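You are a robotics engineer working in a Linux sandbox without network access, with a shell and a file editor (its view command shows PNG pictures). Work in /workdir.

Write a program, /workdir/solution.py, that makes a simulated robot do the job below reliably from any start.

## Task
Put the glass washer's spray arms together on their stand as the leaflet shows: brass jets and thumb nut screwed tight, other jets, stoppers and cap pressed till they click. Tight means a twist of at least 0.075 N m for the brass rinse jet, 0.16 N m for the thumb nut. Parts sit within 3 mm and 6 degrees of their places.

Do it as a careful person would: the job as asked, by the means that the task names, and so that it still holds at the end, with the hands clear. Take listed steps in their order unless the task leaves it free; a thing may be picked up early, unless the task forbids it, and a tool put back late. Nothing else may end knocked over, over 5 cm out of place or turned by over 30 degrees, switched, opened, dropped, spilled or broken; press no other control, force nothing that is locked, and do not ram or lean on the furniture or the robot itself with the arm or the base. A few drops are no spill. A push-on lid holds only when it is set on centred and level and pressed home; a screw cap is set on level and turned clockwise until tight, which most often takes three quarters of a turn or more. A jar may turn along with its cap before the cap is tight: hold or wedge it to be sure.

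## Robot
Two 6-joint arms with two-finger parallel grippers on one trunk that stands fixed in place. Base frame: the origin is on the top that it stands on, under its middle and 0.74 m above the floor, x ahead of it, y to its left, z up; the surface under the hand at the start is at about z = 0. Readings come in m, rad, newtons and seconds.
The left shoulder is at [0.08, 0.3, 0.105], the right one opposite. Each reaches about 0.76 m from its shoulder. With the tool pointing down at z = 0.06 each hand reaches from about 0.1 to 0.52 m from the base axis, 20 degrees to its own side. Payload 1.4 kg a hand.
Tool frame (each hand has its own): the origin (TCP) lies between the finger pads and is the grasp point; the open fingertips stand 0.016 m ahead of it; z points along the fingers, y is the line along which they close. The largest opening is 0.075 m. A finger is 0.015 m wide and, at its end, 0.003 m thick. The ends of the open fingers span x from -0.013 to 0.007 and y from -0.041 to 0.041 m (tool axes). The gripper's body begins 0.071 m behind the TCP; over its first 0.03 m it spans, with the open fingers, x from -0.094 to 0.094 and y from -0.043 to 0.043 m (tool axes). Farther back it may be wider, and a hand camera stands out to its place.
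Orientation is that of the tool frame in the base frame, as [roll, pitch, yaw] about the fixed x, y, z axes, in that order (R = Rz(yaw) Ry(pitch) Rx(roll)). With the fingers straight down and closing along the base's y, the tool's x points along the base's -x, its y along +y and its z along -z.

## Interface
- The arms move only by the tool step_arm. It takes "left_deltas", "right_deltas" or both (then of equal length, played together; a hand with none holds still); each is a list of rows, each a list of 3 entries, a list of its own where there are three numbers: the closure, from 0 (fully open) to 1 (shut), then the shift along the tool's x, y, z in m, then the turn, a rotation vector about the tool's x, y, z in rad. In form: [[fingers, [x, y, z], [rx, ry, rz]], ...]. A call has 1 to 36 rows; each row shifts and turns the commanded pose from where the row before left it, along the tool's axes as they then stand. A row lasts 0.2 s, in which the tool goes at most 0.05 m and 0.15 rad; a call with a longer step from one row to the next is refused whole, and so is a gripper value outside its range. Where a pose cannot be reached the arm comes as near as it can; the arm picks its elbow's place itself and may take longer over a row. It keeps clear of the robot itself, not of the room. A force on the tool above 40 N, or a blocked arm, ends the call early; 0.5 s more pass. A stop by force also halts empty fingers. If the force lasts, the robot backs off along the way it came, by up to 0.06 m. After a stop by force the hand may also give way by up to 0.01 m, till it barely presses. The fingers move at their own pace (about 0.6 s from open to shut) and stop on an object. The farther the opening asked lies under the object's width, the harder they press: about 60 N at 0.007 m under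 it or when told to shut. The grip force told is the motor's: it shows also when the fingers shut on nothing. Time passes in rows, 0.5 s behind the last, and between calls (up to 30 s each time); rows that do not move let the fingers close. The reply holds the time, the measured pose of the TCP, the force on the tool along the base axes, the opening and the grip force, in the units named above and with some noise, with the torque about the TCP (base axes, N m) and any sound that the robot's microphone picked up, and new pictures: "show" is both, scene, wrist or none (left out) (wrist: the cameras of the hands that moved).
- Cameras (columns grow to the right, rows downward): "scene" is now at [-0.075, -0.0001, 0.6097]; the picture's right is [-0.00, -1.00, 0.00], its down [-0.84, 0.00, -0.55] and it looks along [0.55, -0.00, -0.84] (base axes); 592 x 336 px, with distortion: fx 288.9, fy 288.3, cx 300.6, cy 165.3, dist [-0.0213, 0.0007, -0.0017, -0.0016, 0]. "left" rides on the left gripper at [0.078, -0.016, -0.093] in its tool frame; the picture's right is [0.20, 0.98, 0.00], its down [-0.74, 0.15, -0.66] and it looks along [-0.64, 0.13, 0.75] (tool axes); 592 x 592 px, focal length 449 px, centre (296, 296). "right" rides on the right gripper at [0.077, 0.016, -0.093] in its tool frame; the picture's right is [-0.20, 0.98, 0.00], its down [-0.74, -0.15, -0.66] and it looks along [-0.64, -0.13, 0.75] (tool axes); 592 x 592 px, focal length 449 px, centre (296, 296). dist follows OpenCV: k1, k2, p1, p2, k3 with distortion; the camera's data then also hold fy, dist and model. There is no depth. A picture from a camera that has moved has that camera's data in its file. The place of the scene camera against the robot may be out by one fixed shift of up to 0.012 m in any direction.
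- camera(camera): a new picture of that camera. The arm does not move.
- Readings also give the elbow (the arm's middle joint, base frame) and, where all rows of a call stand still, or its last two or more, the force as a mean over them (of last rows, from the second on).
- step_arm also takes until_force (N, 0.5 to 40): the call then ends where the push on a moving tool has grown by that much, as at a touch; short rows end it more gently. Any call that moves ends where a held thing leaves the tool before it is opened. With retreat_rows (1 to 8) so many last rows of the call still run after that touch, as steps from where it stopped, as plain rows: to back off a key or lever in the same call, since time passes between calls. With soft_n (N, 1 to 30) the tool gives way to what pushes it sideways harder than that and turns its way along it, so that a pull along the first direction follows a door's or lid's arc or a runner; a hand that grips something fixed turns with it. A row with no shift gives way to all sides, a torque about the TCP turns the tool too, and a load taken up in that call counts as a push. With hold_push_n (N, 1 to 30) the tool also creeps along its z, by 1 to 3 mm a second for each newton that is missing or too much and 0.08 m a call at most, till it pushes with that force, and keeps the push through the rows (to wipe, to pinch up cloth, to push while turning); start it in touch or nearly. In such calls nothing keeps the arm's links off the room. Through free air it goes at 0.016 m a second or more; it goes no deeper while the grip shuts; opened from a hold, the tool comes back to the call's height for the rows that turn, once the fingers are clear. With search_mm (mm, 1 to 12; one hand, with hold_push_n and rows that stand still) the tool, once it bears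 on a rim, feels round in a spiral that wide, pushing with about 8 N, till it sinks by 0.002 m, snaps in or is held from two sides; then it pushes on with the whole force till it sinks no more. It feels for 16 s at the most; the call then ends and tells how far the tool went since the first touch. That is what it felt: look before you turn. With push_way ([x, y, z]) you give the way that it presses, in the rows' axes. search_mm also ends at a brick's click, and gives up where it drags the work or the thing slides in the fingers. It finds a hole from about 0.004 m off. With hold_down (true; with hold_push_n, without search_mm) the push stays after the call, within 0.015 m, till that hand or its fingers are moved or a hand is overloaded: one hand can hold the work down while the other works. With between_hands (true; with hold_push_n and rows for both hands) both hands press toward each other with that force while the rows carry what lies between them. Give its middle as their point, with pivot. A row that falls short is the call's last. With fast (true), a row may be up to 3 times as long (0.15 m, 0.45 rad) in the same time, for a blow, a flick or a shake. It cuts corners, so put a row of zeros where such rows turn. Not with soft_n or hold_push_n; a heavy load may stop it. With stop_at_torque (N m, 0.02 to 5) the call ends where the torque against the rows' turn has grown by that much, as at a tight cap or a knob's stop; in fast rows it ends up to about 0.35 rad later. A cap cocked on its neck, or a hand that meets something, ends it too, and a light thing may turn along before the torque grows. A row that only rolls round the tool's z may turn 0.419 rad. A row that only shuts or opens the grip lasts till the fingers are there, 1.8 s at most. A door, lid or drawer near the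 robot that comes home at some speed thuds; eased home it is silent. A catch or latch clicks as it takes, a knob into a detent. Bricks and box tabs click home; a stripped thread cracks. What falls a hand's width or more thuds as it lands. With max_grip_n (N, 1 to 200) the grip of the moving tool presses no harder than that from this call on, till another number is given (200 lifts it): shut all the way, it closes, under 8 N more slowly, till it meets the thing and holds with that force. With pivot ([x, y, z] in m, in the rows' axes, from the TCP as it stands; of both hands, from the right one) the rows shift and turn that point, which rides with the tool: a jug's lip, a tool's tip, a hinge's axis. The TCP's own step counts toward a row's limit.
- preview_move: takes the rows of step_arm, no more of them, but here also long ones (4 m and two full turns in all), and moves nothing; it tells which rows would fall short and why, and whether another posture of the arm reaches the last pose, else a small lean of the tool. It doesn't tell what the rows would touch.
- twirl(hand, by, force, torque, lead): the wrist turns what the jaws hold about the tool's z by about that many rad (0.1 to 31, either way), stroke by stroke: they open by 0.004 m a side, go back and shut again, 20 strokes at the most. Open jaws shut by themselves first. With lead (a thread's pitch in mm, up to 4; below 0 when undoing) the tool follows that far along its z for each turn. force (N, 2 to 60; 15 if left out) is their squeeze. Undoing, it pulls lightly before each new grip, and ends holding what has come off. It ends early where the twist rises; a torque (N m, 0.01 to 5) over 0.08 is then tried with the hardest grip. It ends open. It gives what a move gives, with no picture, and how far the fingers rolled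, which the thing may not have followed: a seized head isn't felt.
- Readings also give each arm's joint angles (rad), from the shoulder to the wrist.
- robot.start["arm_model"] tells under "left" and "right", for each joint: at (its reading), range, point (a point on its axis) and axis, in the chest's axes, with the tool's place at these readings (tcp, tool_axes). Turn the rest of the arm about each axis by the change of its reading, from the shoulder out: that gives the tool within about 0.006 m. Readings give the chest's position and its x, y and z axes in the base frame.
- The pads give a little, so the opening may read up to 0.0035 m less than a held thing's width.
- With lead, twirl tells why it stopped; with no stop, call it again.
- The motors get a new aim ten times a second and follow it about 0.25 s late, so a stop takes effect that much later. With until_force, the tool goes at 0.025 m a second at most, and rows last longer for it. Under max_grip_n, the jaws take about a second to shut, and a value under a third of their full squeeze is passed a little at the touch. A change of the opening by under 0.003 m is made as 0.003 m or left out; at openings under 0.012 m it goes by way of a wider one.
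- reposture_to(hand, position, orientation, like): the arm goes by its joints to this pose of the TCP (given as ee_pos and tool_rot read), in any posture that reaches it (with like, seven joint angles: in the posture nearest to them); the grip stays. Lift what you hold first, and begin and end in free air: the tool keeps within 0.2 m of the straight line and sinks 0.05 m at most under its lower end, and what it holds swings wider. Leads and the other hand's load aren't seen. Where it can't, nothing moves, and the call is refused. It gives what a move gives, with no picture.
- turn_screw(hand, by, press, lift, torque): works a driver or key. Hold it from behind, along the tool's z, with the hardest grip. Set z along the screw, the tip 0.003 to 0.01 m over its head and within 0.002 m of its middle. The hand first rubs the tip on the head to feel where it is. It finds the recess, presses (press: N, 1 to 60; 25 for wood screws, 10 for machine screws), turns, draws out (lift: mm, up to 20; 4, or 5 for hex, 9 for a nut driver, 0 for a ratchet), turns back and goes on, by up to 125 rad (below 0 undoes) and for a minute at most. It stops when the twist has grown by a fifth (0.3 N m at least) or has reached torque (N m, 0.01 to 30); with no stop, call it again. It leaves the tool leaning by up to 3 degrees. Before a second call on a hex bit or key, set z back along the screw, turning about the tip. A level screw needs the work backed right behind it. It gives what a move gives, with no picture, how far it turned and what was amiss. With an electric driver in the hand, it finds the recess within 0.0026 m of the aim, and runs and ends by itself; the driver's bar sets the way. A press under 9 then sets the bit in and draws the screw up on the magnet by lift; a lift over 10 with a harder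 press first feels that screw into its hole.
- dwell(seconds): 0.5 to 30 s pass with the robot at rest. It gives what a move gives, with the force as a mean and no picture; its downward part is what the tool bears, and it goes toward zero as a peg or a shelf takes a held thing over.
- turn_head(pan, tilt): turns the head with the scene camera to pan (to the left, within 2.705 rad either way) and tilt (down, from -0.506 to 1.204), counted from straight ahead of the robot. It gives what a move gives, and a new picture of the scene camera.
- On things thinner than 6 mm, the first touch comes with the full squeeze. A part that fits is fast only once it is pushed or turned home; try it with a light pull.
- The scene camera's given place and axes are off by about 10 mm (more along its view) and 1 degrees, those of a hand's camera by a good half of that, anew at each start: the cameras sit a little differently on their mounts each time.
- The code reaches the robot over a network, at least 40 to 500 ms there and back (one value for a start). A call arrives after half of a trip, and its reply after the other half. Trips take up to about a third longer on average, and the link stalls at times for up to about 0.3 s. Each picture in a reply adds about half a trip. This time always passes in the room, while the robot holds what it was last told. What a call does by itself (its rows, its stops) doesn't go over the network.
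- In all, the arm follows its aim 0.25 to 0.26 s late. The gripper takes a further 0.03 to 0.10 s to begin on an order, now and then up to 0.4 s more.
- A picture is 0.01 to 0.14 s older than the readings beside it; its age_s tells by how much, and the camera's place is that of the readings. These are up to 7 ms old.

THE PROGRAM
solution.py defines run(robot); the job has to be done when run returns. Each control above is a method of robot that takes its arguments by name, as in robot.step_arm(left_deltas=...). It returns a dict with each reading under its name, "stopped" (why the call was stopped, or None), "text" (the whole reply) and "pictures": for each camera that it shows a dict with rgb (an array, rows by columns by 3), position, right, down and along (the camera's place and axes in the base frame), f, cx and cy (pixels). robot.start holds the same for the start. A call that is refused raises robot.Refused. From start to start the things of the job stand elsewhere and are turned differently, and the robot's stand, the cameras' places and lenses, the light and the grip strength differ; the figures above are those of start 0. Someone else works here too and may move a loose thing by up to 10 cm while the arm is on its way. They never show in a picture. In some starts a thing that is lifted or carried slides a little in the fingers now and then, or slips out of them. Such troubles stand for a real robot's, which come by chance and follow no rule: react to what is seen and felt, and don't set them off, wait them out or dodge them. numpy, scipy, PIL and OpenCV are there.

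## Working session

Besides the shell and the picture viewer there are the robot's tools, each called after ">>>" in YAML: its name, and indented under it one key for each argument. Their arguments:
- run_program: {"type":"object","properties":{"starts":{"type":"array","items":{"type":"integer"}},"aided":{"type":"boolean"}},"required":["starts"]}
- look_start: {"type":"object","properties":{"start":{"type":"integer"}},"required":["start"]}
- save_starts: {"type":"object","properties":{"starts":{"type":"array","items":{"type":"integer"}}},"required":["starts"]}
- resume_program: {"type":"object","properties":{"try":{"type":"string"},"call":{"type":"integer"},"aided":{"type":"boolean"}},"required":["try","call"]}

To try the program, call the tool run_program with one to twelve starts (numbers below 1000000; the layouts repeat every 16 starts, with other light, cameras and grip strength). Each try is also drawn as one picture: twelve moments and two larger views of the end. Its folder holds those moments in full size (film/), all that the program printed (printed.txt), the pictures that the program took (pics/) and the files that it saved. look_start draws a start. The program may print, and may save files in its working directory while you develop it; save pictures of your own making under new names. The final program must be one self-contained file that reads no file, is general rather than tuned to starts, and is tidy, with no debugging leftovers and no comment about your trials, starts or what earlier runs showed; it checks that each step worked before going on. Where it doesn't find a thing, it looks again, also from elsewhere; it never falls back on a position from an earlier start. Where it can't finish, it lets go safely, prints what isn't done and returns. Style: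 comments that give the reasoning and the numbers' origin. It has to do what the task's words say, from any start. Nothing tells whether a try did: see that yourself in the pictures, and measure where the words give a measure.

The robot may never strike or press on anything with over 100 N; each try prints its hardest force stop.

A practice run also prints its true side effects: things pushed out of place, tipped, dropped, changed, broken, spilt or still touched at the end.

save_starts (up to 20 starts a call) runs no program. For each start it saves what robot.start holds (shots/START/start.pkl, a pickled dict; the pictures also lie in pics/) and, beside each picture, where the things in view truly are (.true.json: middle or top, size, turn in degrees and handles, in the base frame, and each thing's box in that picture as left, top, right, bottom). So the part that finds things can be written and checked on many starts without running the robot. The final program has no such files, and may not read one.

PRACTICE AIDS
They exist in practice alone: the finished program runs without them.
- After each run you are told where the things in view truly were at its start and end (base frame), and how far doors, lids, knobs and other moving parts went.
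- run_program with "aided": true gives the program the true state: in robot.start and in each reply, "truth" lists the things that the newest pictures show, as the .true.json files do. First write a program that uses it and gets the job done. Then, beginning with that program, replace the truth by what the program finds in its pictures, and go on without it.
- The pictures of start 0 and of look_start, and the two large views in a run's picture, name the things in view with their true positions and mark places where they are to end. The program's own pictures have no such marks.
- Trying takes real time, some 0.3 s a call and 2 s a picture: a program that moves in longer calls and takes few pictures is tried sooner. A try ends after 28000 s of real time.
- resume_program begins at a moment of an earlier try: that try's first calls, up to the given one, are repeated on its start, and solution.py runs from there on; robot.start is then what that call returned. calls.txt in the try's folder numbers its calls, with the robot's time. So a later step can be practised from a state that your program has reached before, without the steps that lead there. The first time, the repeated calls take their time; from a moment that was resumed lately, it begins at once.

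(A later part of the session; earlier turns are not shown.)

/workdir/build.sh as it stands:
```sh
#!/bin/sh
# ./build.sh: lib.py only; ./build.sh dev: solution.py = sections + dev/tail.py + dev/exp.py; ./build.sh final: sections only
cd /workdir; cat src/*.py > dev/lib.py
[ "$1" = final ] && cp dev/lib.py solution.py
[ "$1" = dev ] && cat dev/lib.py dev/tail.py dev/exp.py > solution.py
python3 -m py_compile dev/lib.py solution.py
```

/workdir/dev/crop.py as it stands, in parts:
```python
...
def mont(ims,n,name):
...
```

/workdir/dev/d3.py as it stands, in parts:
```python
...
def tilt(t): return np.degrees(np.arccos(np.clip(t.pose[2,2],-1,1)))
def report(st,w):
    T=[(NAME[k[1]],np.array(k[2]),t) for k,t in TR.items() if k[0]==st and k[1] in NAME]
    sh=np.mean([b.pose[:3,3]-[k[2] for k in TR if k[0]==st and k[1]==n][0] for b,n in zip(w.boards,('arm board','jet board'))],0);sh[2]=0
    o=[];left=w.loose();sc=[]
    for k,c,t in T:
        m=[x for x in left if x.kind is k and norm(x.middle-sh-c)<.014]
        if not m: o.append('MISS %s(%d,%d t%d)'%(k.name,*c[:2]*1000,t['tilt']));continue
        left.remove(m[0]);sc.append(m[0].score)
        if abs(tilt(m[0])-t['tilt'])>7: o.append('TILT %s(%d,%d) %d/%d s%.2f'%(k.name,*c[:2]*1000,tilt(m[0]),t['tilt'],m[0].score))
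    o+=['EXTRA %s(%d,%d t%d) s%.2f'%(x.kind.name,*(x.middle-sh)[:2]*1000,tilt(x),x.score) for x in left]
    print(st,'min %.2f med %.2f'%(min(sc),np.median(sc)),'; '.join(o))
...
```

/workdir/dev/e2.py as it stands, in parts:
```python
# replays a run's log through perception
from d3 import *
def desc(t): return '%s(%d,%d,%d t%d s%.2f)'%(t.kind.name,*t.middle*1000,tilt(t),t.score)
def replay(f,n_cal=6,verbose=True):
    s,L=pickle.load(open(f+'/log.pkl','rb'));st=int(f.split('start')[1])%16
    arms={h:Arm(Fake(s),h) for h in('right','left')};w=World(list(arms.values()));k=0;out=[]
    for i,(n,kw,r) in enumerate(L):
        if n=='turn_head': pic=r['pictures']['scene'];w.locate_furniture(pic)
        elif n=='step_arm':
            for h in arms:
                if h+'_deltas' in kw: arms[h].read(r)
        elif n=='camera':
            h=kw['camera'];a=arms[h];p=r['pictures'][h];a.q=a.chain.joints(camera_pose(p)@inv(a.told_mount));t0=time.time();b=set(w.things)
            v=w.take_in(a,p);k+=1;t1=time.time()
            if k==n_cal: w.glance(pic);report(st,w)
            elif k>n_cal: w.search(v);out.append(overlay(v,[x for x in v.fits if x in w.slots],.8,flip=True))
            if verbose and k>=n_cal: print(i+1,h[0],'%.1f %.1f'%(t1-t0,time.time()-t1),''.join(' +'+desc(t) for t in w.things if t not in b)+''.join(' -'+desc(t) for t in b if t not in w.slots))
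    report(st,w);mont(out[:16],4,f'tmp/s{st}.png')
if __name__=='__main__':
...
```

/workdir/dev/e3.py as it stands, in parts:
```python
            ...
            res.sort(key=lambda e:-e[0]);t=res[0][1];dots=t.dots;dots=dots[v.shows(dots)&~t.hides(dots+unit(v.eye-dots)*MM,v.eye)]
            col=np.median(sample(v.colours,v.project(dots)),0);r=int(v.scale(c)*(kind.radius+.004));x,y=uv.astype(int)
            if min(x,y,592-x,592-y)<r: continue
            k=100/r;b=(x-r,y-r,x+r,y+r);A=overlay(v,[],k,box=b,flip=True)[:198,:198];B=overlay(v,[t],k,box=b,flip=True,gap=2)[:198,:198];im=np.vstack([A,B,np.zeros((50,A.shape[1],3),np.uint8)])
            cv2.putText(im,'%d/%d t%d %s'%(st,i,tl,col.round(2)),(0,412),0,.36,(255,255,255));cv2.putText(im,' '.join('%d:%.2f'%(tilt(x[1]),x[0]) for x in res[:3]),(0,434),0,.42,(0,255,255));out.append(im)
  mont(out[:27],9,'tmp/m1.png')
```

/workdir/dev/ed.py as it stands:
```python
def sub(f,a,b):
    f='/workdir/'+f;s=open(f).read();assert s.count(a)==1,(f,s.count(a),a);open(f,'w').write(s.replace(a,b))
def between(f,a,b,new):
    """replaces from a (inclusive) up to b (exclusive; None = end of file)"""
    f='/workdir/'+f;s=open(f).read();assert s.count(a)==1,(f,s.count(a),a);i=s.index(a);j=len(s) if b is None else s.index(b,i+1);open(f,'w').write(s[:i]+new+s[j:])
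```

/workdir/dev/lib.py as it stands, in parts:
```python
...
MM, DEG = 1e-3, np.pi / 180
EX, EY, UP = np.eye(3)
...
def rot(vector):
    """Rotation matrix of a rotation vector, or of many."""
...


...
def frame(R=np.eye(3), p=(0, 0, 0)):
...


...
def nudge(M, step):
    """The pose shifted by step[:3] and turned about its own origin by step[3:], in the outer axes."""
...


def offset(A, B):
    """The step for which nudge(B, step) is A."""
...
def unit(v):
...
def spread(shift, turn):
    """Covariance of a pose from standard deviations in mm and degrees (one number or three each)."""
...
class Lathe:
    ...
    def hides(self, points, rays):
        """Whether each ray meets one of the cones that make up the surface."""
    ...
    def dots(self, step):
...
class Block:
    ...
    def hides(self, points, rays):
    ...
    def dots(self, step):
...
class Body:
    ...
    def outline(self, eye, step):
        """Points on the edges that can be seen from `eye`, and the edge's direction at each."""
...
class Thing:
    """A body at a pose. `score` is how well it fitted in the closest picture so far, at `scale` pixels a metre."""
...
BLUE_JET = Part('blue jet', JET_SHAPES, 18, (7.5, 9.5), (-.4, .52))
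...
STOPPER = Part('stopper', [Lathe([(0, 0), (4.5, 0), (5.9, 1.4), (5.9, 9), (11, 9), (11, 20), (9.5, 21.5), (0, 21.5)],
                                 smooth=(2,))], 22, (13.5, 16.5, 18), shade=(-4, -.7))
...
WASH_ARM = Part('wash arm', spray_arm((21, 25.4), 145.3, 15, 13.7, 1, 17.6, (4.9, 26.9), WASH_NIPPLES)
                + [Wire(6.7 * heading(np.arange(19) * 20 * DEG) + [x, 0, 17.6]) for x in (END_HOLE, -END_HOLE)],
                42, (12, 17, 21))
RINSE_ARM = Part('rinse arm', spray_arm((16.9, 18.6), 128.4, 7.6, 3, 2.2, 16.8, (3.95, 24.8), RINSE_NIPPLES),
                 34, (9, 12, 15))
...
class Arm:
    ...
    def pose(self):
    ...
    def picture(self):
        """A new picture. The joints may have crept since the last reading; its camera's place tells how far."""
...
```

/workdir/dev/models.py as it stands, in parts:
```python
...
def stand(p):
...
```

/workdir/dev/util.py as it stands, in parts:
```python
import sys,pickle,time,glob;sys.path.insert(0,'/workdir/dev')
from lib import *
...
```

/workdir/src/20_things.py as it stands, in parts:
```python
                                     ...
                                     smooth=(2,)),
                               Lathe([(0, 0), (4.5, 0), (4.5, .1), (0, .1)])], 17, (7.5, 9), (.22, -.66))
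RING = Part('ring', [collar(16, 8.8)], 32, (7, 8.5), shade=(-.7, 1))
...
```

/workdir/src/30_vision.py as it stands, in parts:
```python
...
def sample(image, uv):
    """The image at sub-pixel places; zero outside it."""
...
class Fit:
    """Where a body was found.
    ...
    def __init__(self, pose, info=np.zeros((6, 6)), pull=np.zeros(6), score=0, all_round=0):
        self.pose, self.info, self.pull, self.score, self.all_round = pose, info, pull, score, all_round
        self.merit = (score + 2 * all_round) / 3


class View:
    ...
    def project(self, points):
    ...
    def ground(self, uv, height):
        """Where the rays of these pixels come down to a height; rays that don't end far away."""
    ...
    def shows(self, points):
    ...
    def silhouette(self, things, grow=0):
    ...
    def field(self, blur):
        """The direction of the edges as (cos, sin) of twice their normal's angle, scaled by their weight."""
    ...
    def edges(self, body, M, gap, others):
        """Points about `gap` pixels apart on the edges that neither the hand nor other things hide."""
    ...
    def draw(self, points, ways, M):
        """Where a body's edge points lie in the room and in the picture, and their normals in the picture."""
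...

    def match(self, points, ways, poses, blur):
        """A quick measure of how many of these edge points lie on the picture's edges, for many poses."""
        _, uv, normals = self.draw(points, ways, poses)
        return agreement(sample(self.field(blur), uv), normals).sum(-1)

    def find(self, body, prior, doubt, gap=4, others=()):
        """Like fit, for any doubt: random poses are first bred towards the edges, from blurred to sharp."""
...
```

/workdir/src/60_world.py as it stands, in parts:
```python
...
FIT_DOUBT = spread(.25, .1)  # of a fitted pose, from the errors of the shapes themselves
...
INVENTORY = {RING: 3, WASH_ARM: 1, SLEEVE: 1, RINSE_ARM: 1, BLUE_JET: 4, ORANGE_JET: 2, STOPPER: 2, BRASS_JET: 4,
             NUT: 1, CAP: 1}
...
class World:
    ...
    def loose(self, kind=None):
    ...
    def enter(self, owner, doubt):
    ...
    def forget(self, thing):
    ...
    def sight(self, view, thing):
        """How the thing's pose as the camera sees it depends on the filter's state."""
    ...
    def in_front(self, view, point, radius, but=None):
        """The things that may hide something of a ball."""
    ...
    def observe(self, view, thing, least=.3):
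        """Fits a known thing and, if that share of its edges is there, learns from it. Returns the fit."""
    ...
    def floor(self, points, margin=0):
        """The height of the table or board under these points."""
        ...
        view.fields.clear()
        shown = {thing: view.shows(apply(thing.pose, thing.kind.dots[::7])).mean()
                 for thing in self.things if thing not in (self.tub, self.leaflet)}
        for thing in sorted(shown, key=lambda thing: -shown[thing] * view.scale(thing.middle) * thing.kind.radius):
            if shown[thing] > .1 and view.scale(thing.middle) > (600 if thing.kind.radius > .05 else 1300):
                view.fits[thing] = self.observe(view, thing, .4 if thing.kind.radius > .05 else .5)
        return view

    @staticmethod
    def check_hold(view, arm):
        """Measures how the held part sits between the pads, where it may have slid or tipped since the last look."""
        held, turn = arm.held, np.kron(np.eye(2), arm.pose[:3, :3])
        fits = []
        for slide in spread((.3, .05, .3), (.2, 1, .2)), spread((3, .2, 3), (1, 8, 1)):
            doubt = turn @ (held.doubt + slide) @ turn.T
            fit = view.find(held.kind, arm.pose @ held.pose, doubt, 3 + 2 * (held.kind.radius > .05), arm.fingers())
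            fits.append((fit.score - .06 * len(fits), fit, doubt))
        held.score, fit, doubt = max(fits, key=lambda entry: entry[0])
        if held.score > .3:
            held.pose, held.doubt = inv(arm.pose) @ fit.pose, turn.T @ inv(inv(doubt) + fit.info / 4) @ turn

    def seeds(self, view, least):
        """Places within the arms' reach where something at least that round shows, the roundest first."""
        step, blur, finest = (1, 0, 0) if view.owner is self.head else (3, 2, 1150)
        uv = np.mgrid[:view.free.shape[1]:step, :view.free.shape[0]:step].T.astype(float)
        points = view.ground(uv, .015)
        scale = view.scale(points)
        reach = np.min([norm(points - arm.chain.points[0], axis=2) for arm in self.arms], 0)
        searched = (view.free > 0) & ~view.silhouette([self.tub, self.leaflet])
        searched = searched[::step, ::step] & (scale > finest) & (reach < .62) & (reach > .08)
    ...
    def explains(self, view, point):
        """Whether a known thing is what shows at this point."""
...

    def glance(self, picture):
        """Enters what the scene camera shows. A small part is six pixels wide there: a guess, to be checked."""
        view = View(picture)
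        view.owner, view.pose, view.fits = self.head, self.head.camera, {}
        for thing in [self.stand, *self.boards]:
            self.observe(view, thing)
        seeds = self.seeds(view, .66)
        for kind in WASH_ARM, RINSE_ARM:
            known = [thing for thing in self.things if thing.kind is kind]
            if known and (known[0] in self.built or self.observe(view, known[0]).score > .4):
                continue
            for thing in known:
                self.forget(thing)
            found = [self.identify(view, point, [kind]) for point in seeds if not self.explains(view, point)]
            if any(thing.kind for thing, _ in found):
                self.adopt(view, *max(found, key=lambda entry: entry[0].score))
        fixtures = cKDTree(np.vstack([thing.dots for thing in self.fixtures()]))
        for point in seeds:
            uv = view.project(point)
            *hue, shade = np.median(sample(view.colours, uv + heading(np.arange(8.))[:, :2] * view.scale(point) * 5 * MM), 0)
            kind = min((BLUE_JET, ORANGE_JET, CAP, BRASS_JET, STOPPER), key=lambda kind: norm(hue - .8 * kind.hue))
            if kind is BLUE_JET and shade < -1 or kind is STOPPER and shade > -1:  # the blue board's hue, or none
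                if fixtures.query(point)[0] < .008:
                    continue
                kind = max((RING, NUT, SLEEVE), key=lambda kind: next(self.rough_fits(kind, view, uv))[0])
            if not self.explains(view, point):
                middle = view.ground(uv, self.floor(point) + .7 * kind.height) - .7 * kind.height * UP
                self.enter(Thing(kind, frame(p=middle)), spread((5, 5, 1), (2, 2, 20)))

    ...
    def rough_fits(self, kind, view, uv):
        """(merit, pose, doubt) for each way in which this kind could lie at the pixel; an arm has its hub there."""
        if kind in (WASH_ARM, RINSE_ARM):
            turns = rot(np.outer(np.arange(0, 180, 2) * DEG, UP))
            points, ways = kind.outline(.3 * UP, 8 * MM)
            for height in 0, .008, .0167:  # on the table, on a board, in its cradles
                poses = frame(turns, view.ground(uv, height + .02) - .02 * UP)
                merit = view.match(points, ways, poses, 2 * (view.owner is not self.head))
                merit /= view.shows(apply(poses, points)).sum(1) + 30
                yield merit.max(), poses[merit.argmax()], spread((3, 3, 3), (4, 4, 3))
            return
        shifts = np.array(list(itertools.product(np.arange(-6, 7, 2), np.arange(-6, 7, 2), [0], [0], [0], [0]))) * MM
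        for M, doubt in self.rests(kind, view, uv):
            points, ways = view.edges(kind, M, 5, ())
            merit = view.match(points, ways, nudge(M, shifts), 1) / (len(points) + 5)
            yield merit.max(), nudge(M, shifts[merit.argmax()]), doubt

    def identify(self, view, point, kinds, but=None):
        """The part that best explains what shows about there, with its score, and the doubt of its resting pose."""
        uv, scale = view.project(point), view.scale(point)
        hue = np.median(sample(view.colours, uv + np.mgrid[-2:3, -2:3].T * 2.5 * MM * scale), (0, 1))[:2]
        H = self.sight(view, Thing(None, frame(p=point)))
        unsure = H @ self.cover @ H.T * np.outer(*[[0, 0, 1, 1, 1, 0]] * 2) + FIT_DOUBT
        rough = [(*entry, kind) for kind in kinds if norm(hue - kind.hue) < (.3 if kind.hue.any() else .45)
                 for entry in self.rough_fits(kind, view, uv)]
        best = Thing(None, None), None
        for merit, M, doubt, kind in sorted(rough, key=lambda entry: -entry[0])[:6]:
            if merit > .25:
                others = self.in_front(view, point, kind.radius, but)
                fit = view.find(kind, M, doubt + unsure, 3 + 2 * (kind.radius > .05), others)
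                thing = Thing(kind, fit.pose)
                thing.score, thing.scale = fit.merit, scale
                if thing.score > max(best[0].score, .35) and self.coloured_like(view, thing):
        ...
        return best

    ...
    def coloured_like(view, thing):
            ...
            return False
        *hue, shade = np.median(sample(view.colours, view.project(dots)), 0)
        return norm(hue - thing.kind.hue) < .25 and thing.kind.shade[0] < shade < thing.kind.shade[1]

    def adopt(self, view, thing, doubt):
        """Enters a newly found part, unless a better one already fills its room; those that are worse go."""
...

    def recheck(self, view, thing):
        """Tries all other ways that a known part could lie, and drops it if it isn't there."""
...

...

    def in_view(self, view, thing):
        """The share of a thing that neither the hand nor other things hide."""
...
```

View /workdir/tmp/m1.png

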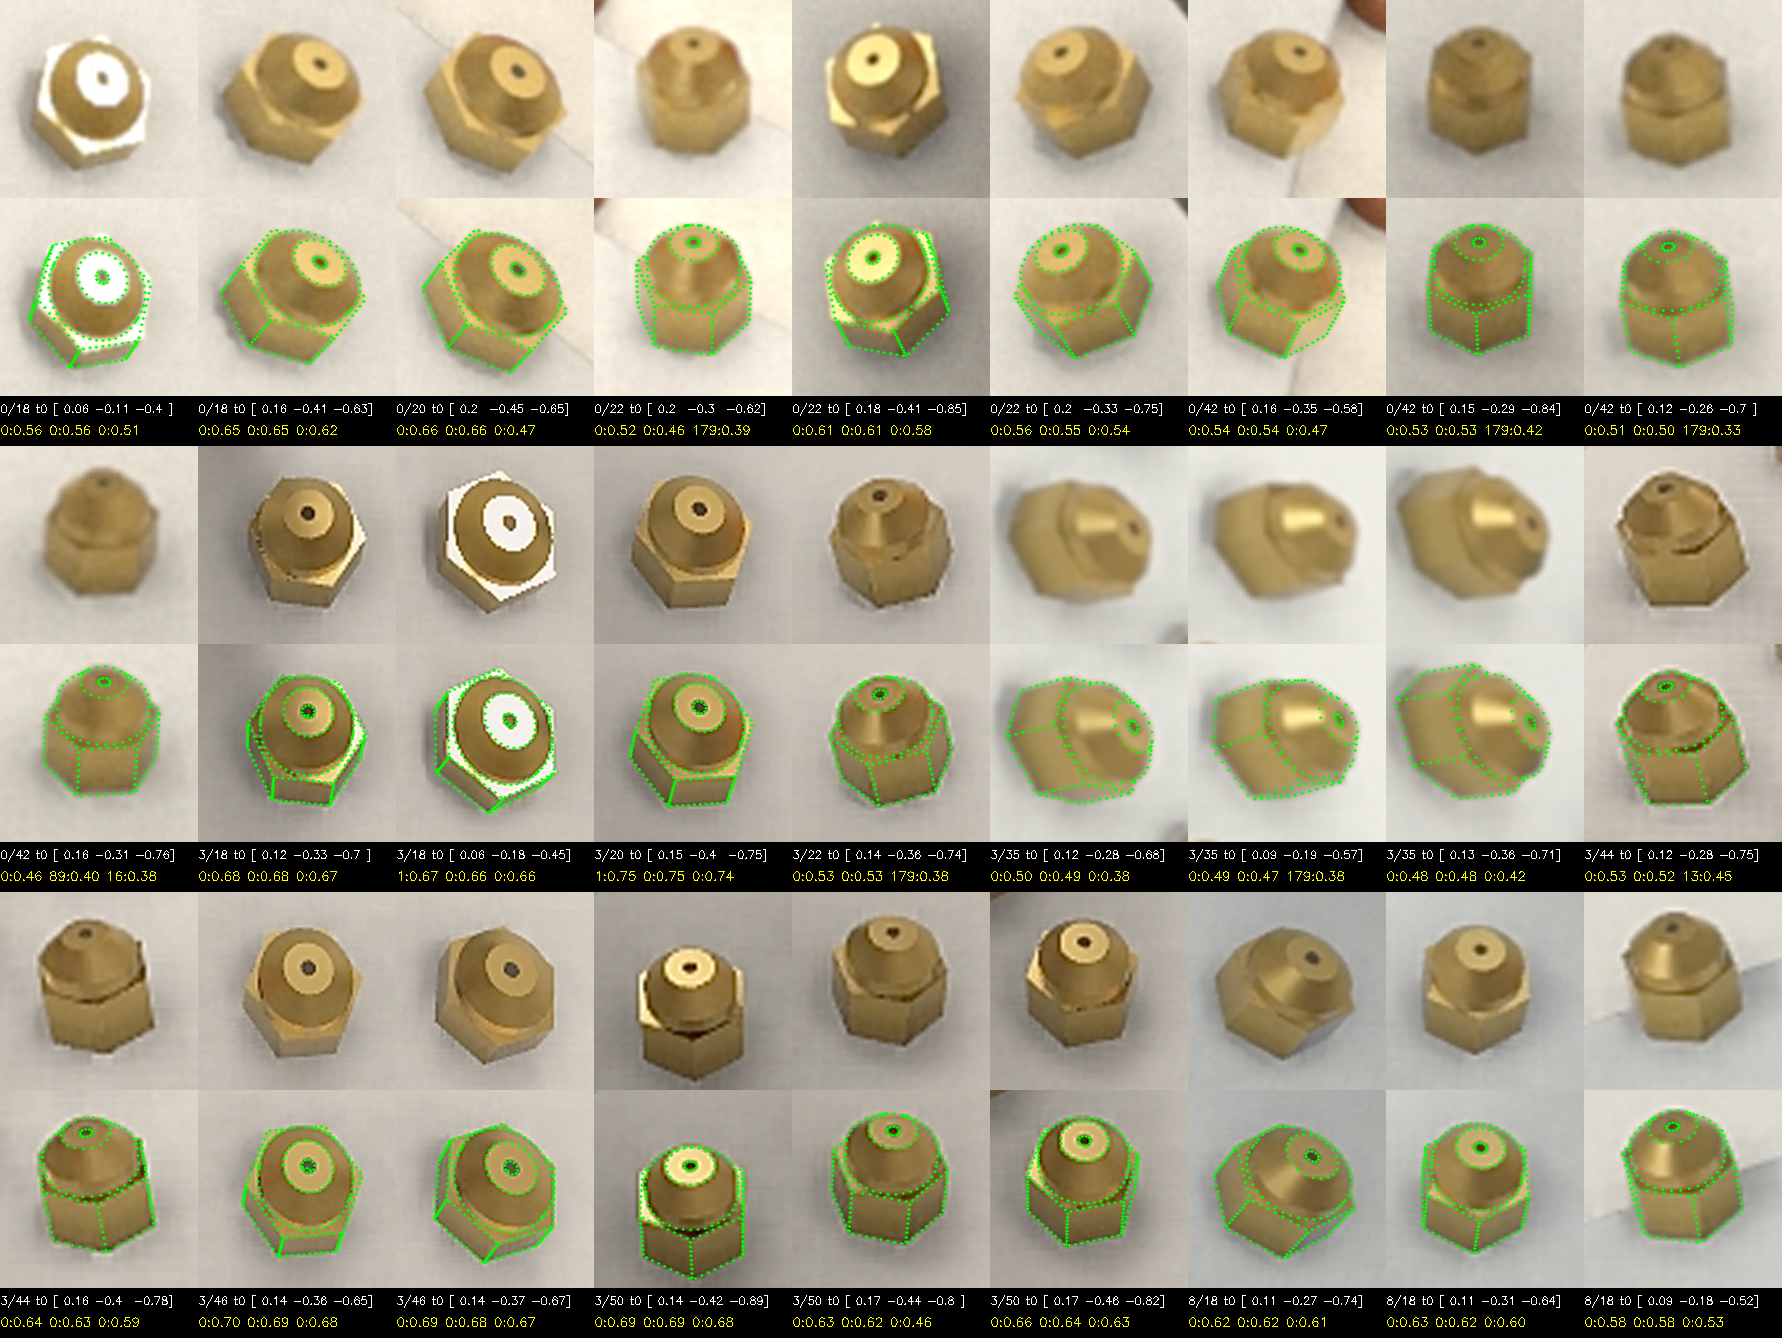

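```bash
cd /workdir && cat > /tmp/p.py <<'E'
import sys;sys.path.insert(0,'/workdir/dev')
from ed import *
W='src/60_world.py'
sub(W,'''        *hue, shade = np.median(sample(view.colours, view.project(dots)), 0)
        return norm(hue - thing.kind.hue) < .25 and''','''        inner = np.argsort(norm(view.project(dots) - view.project(thing.middle), axis=1))[:len(dots) * 2 // 3]
        *hue, shade = np.median(sample(view.colours, view.project(dots[inner])), 0)
        return norm(hue - thing.kind.hue) < .28 and''')
sub('src/20_things.py','(.22, -.66)','(.2, -.55)')
sub('dev/e3.py','col=np.median','dots=dots[np.argsort(norm(v.project(dots)-v.project(t.middle),axis=1))[:len(dots)*2//3]];col=np.median')
sub('dev/e3.py','out.append(im)','out.append((res[0][0]-max([x[0] for x in res if abs(tilt(x[1])-tl)>40]+[0]) if abs(tilt(t)-tl)<40 else -1-(tl>5),im)) if tl<5 else out.append((-.5,im))')
sub('dev/e3.py','mont(out[:27]','print(len(out));mont([x[1] for x in sorted(out,key=lambda x:x[0])[:27]]')
E
python3 /tmp/p.py; ./build.sh; export OMP_NUM_THREADS=1; python3 dev/e3.py "kind in (BLUE_JET,ORANGE_JET,STOPPER,CAP)" runs/011_start{0,3,6,8}
```

```text
78
```

View /workdir/tmp/m1.png

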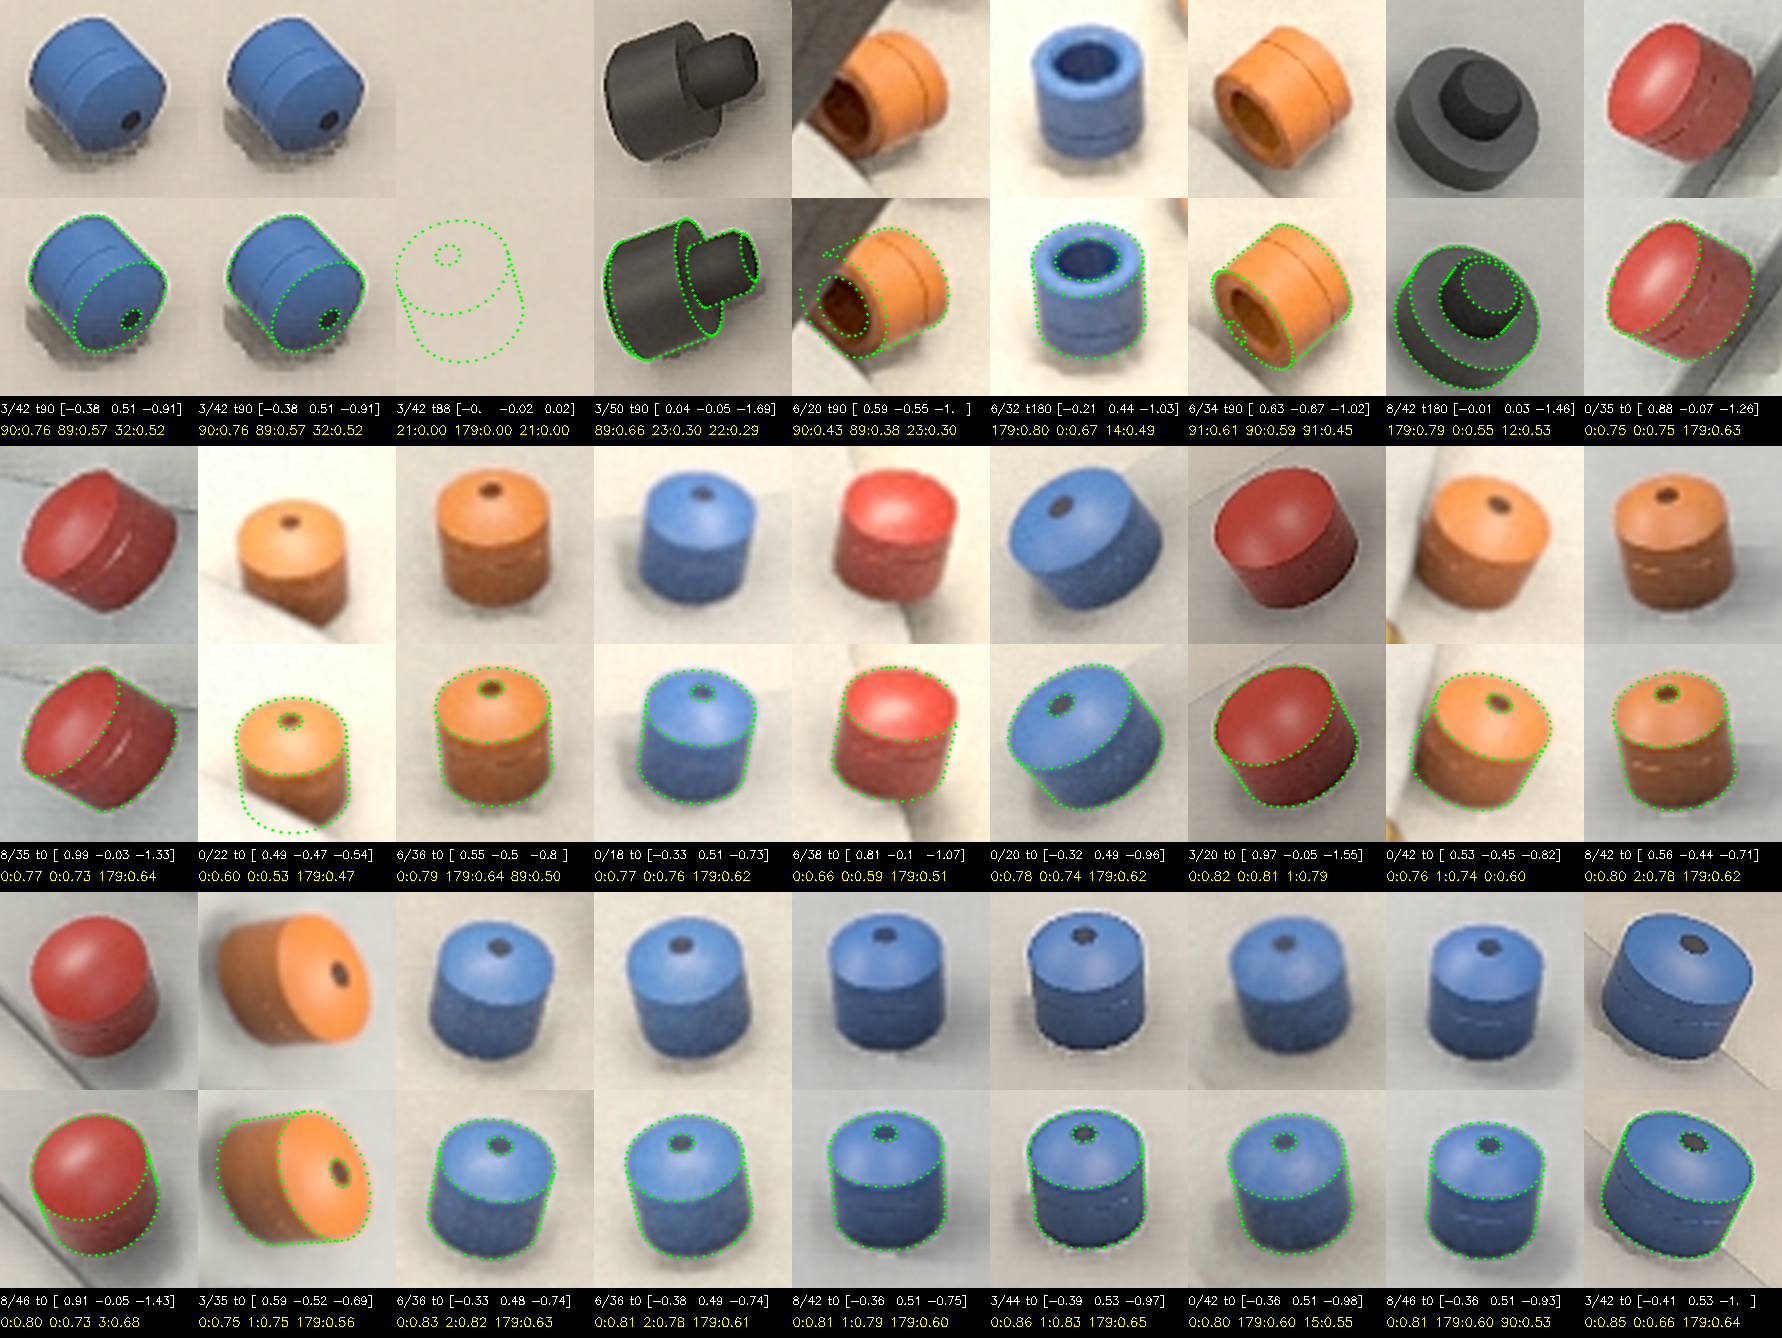

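```bash
cd /workdir && cat > /tmp/p.py <<'E'
import sys;sys.path.insert(0,'/workdir/dev')
from ed import *
W='src/60_world.py';V='src/30_vision.py'
sub(V,'''    def match(self''','''    def strays(self, thing):
        """The length of the edges inside a thing's outline that it doesn't explain, over that of its own."""
        own = self.draw(*self.edges(thing.kind, thing.pose, 1.5, ()), thing.pose)[1]
        inside = np.argwhere(self.silhouette([thing]))[::3, ::-1]
        if not len(own) or not len(inside):
            return 1
        inside = inside[cKDTree(own).query(inside)[0] > 2.5]
        return (norm(self.field(0)[inside[:, 1], inside[:, 0]], axis=1) ** 3).sum() / (1.5 * len(own))

    def match(self''')
between(W,'''        for kind in WASH_ARM, RINSE_ARM:
            known''','        fixtures = cKDTree','''        for kind in WASH_ARM, RINSE_ARM:
            known = [thing for thing in self.things if thing.kind is kind]
            if not known or known[0] not in self.built and self.observe(view, known[0]).score < .35:
                for thing in known:
                    self.forget(thing)
                self.locate_arm(view, kind, [point for point in seeds if not self.explains(view, point)])
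''')
sub(W,'''    def glance(self''','''    def locate_arm(self, view, kind, hubs):
        """Tries a spray arm in all directions about each of these places."""
        turns, doubt = rot(np.outer(np.arange(0, 180, 2) * DEG, UP)), spread((4, 4, 5), (3, 3, 2))
        points, ways = kind.outline(.5 * UP, 6 * MM)
        poses = np.array([frame(turns, view.ground(view.project(hub), height + .02) - .02 * UP)
                          for hub in hubs for height in (.006, .017)]).reshape(-1, 4, 4)  # lying, or in its cradles
        fits = [view.fit(kind, M, doubt, reaches=(3, 2, 2), gap=2)
                for M in poses[np.argsort(-view.match(points, ways, poses, 0))[:8]]]
        best = max(fits, key=lambda fit: fit.score, default=Fit(None))
        if best.score > .35:
            thing = self.enter(Thing(kind, best.pose), doubt)
            thing.score = self.observe(view, thing).score

    def glance(self''')
between(W,'''        """(merit, pose, doubt) for each way''','        shifts = ','''        """(merit, pose, doubt) for each way in which this kind could lie at the pixel."""
''')
between(W,'    def identify(self','    @staticmethod\n    def coloured_like','''    def identify(self, view, point, but=None):
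        """The small part that best explains what shows about there, and the doubt of its resting pose."""
        uv, scale = view.project(point), view.scale(point)
        hue = np.median(sample(view.colours, uv + np.mgrid[-2:3, -2:3].T * 2.5 * MM * scale), (0, 1))[:2]
        H = self.sight(view, Thing(None, frame(p=point)))
        unsure = H @ self.cover @ H.T * np.outer(*[[0, 0, 1, 1, 1, 0]] * 2) + FIT_DOUBT
        rough = [(*entry, kind) for kind in INVENTORY if kind.radius < .05 and norm(hue - kind.hue) < .45
                 for entry in self.rough_fits(kind, view, uv)]
        best = Thing(None, None), None
        for merit, M, doubt, kind in sorted(rough, key=lambda entry: -entry[0])[:7]:
            if merit > .25:
                fit = view.find(kind, M, doubt + unsure, 3, self.in_front(view, point, kind.radius, but))
                thing = Thing(kind, fit.pose)
                thing.score, thing.scale = self.merit(view, thing, fit), scale
                if thing.score > max(best[0].score, .3):
                    thing.pose = nudge(M, offset(fit.pose, M) * (np.diag(doubt) > [0, 0, 1e-6, .002, .002, 0]))
                    best = thing, doubt
        return best

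''')
between(W,'    @staticmethod\n    def coloured_like','    def adopt','''    @staticmethod
    def merit(view, thing, fit):
        """How well a fitted part explains the picture: its edges are there, no others, and the colour is right."""
        dots = thing.dots
        dots = dots[view.shows(dots) & ~thing.hides(dots + unit(view.eye - dots) * MM, view.eye)]
        if len(dots) < 10 or fit.score < .3:
            return 0
        inner = np.argsort(norm(view.project(dots) - view.project(thing.middle), axis=1))[:len(dots) * 2 // 3]
        *hue, shade = np.median(sample(view.colours, view.project(dots[inner])), 0)
        if norm(hue - thing.kind.hue) > .28 or not thing.kind.shade[0] < shade < thing.kind.shade[1]:
            return 0
        return (fit.score + 2 * fit.all_round) / 3 - .5 * view.strays(thing)

''')
sub(V,'''        self.merit = (score + 2 * all_round) / 3
''','')
between(W,'    def recheck(self','    def in_view','''    def recheck(self, view, thing, merit):
        """Tries all other ways that a known part could lie, and drops it if it isn't there."""
        new, doubt = self.identify(view, thing.middle, thing)
        if new.score > merit + .04 or merit < .25:
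            self.forget(thing)
            if new.kind:
                self.adopt(view, new, doubt)
        else:
            thing.score, thing.scale = merit, view.scale(thing.middle)

    def search(self, view):
        """Brings the list of small loose parts up to date with this picture."""
        for thing in self.loose():
            if thing.kind.radius < .05 and thing in view.fits and thing in self.slots and self.in_view(view, thing) > .8:
                merit = self.merit(view, thing, view.fits[thing])
                if merit < .25 or merit < .7 and view.scale(thing.middle) > 1.2 * thing.scale:
                    self.recheck(view, thing, merit)
                elif merit > thing.score:
                    thing.score, thing.scale = merit, view.scale(thing.middle)
        for point in self.seeds(view, .34)[:25]:
            if not self.explains(view, point):
                thing, doubt = self.identify(view, point)
                if thing.score > .42:
                    self.adopt(view, thing, doubt)

''')
sub(W,'''            if kind is BLUE_JET and shade < -1 or kind is STOPPER and shade > -1:  # the blue board's hue, or none
''','''            on_blue = self.floor(point) and point[1] > self.stand.pose[1, 3]  # dark and blue shows through holes there
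            if on_blue and kind in (BLUE_JET, STOPPER) or kind is STOPPER and shade > -.8:
''')
sub(W,'.8 * kind.hue','.7 * kind.hue')
sub('dev/e2.py',"verbose=True","verbose=os.environ.get('V')")
sub('dev/e2.py',"from d3 import *","from d3 import *\nimport os")
sub('dev/d3.py',"x.middle-sh-c)<.014","x.middle-(sh if c[1]<0 else sh0)-c)<.014")
sub('dev/d3.py',"    sh=np.mean([b.pose[:3,3]-[k[2] for k in TR if k[0]==st and k[1]==n][0] for b,n in zip(w.boards,('arm board','jet board'))],0);sh[2]=0","    sh0,sh=[(b.pose[:3,3]-[k[2] for k in TR if k[0]==st and k[1]==n][0])*[1,1,0] for b,n in zip(w.boards,('arm board','jet board'))]")
sub('dev/e2.py',"    report(st,w);mont","    print('cpu %.0f'%time.process_time(),end=' ');report(st,w);mont")
E
python3 /tmp/p.py; ./build.sh; export OMP_NUM_THREADS=1; (python3 dev/e2.py runs/011_start0 runs/011_start3 > tmp/o1.txt 2>&1 & python3 dev/e2.py runs/011_start6 runs/011_start8 > tmp/o2.txt 2>&1; wait); cat tmp/o1.txt tmp/o2.txt
```

```text
0 min 0.00 med 0.00 TILT thumb nut(170,-374) 0/25 s0.00; EXTRA ring(342,190 t0) s0.00; EXTRA ring(286,380 t0) s0.00; EXTRA ring(379,134 t0) s0.00
cpu 78 0 min 0.35 med 0.60 EXTRA ring(340,192 t0) s0.68; EXTRA ring(286,382 t0) s0.77; EXTRA ring(376,134 t0) s0.68; EXTRA thumb nut(587,-627 t30) s0.49
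3 min 0.00 med 0.00 MISS ring(357,368 t0); TILT blue jet(526,-465) 0/90 s0.00; TILT stopper(155,-325) 0/90 s0.00; MISS blue jet(532,-467 t90); MISS blue jet(585,-490 t88); EXTRA sleeve(177,-414 t0) s0.00
cpu 144 3 min 0.46 med 0.69 MISS sleeve(450,187 t0); MISS blue jet(532,-467 t90); MISS blue jet(585,-490 t88)
6 min 0.00 med 0.00 MISS rinse arm(315,250 t0); TILT blue jet(330,-564) 0/180 s0.00; MISS thumb nut(234,-527 t0); MISS stopper(128,-340 t180); TILT orange jet(436,-544) 0/90 s0.00; EXTRA rinse arm(329,254 t0) s0.35; EXTRA ring(192,175 t0) s0.00; EXTRA ring(294,134 t0) s0.00; EXTRA ring(358,126 t0) s0.00
cpu 75 6 min 0.35 med 0.65 MISS thumb nut(234,-527 t0); EXTRA ring(294,135 t0) s0.80; EXTRA ring(353,127 t24) s0.72; EXTRA sleeve(184,172 t1) s0.59
8 min 0.00 med 0.00 MISS sleeve(406,344 t28); MISS wash arm(325,285 t0); MISS stopper(128,-568 t180); MISS thumb nut(486,-570 t18); EXTRA wash arm(336,295 t2) s0.54; EXTRA ring(402,333 t0) s0.00
cpu 153 8 min 0.00 med 0.63 TILT stopper(128,-568) 0/180 s0.53
```

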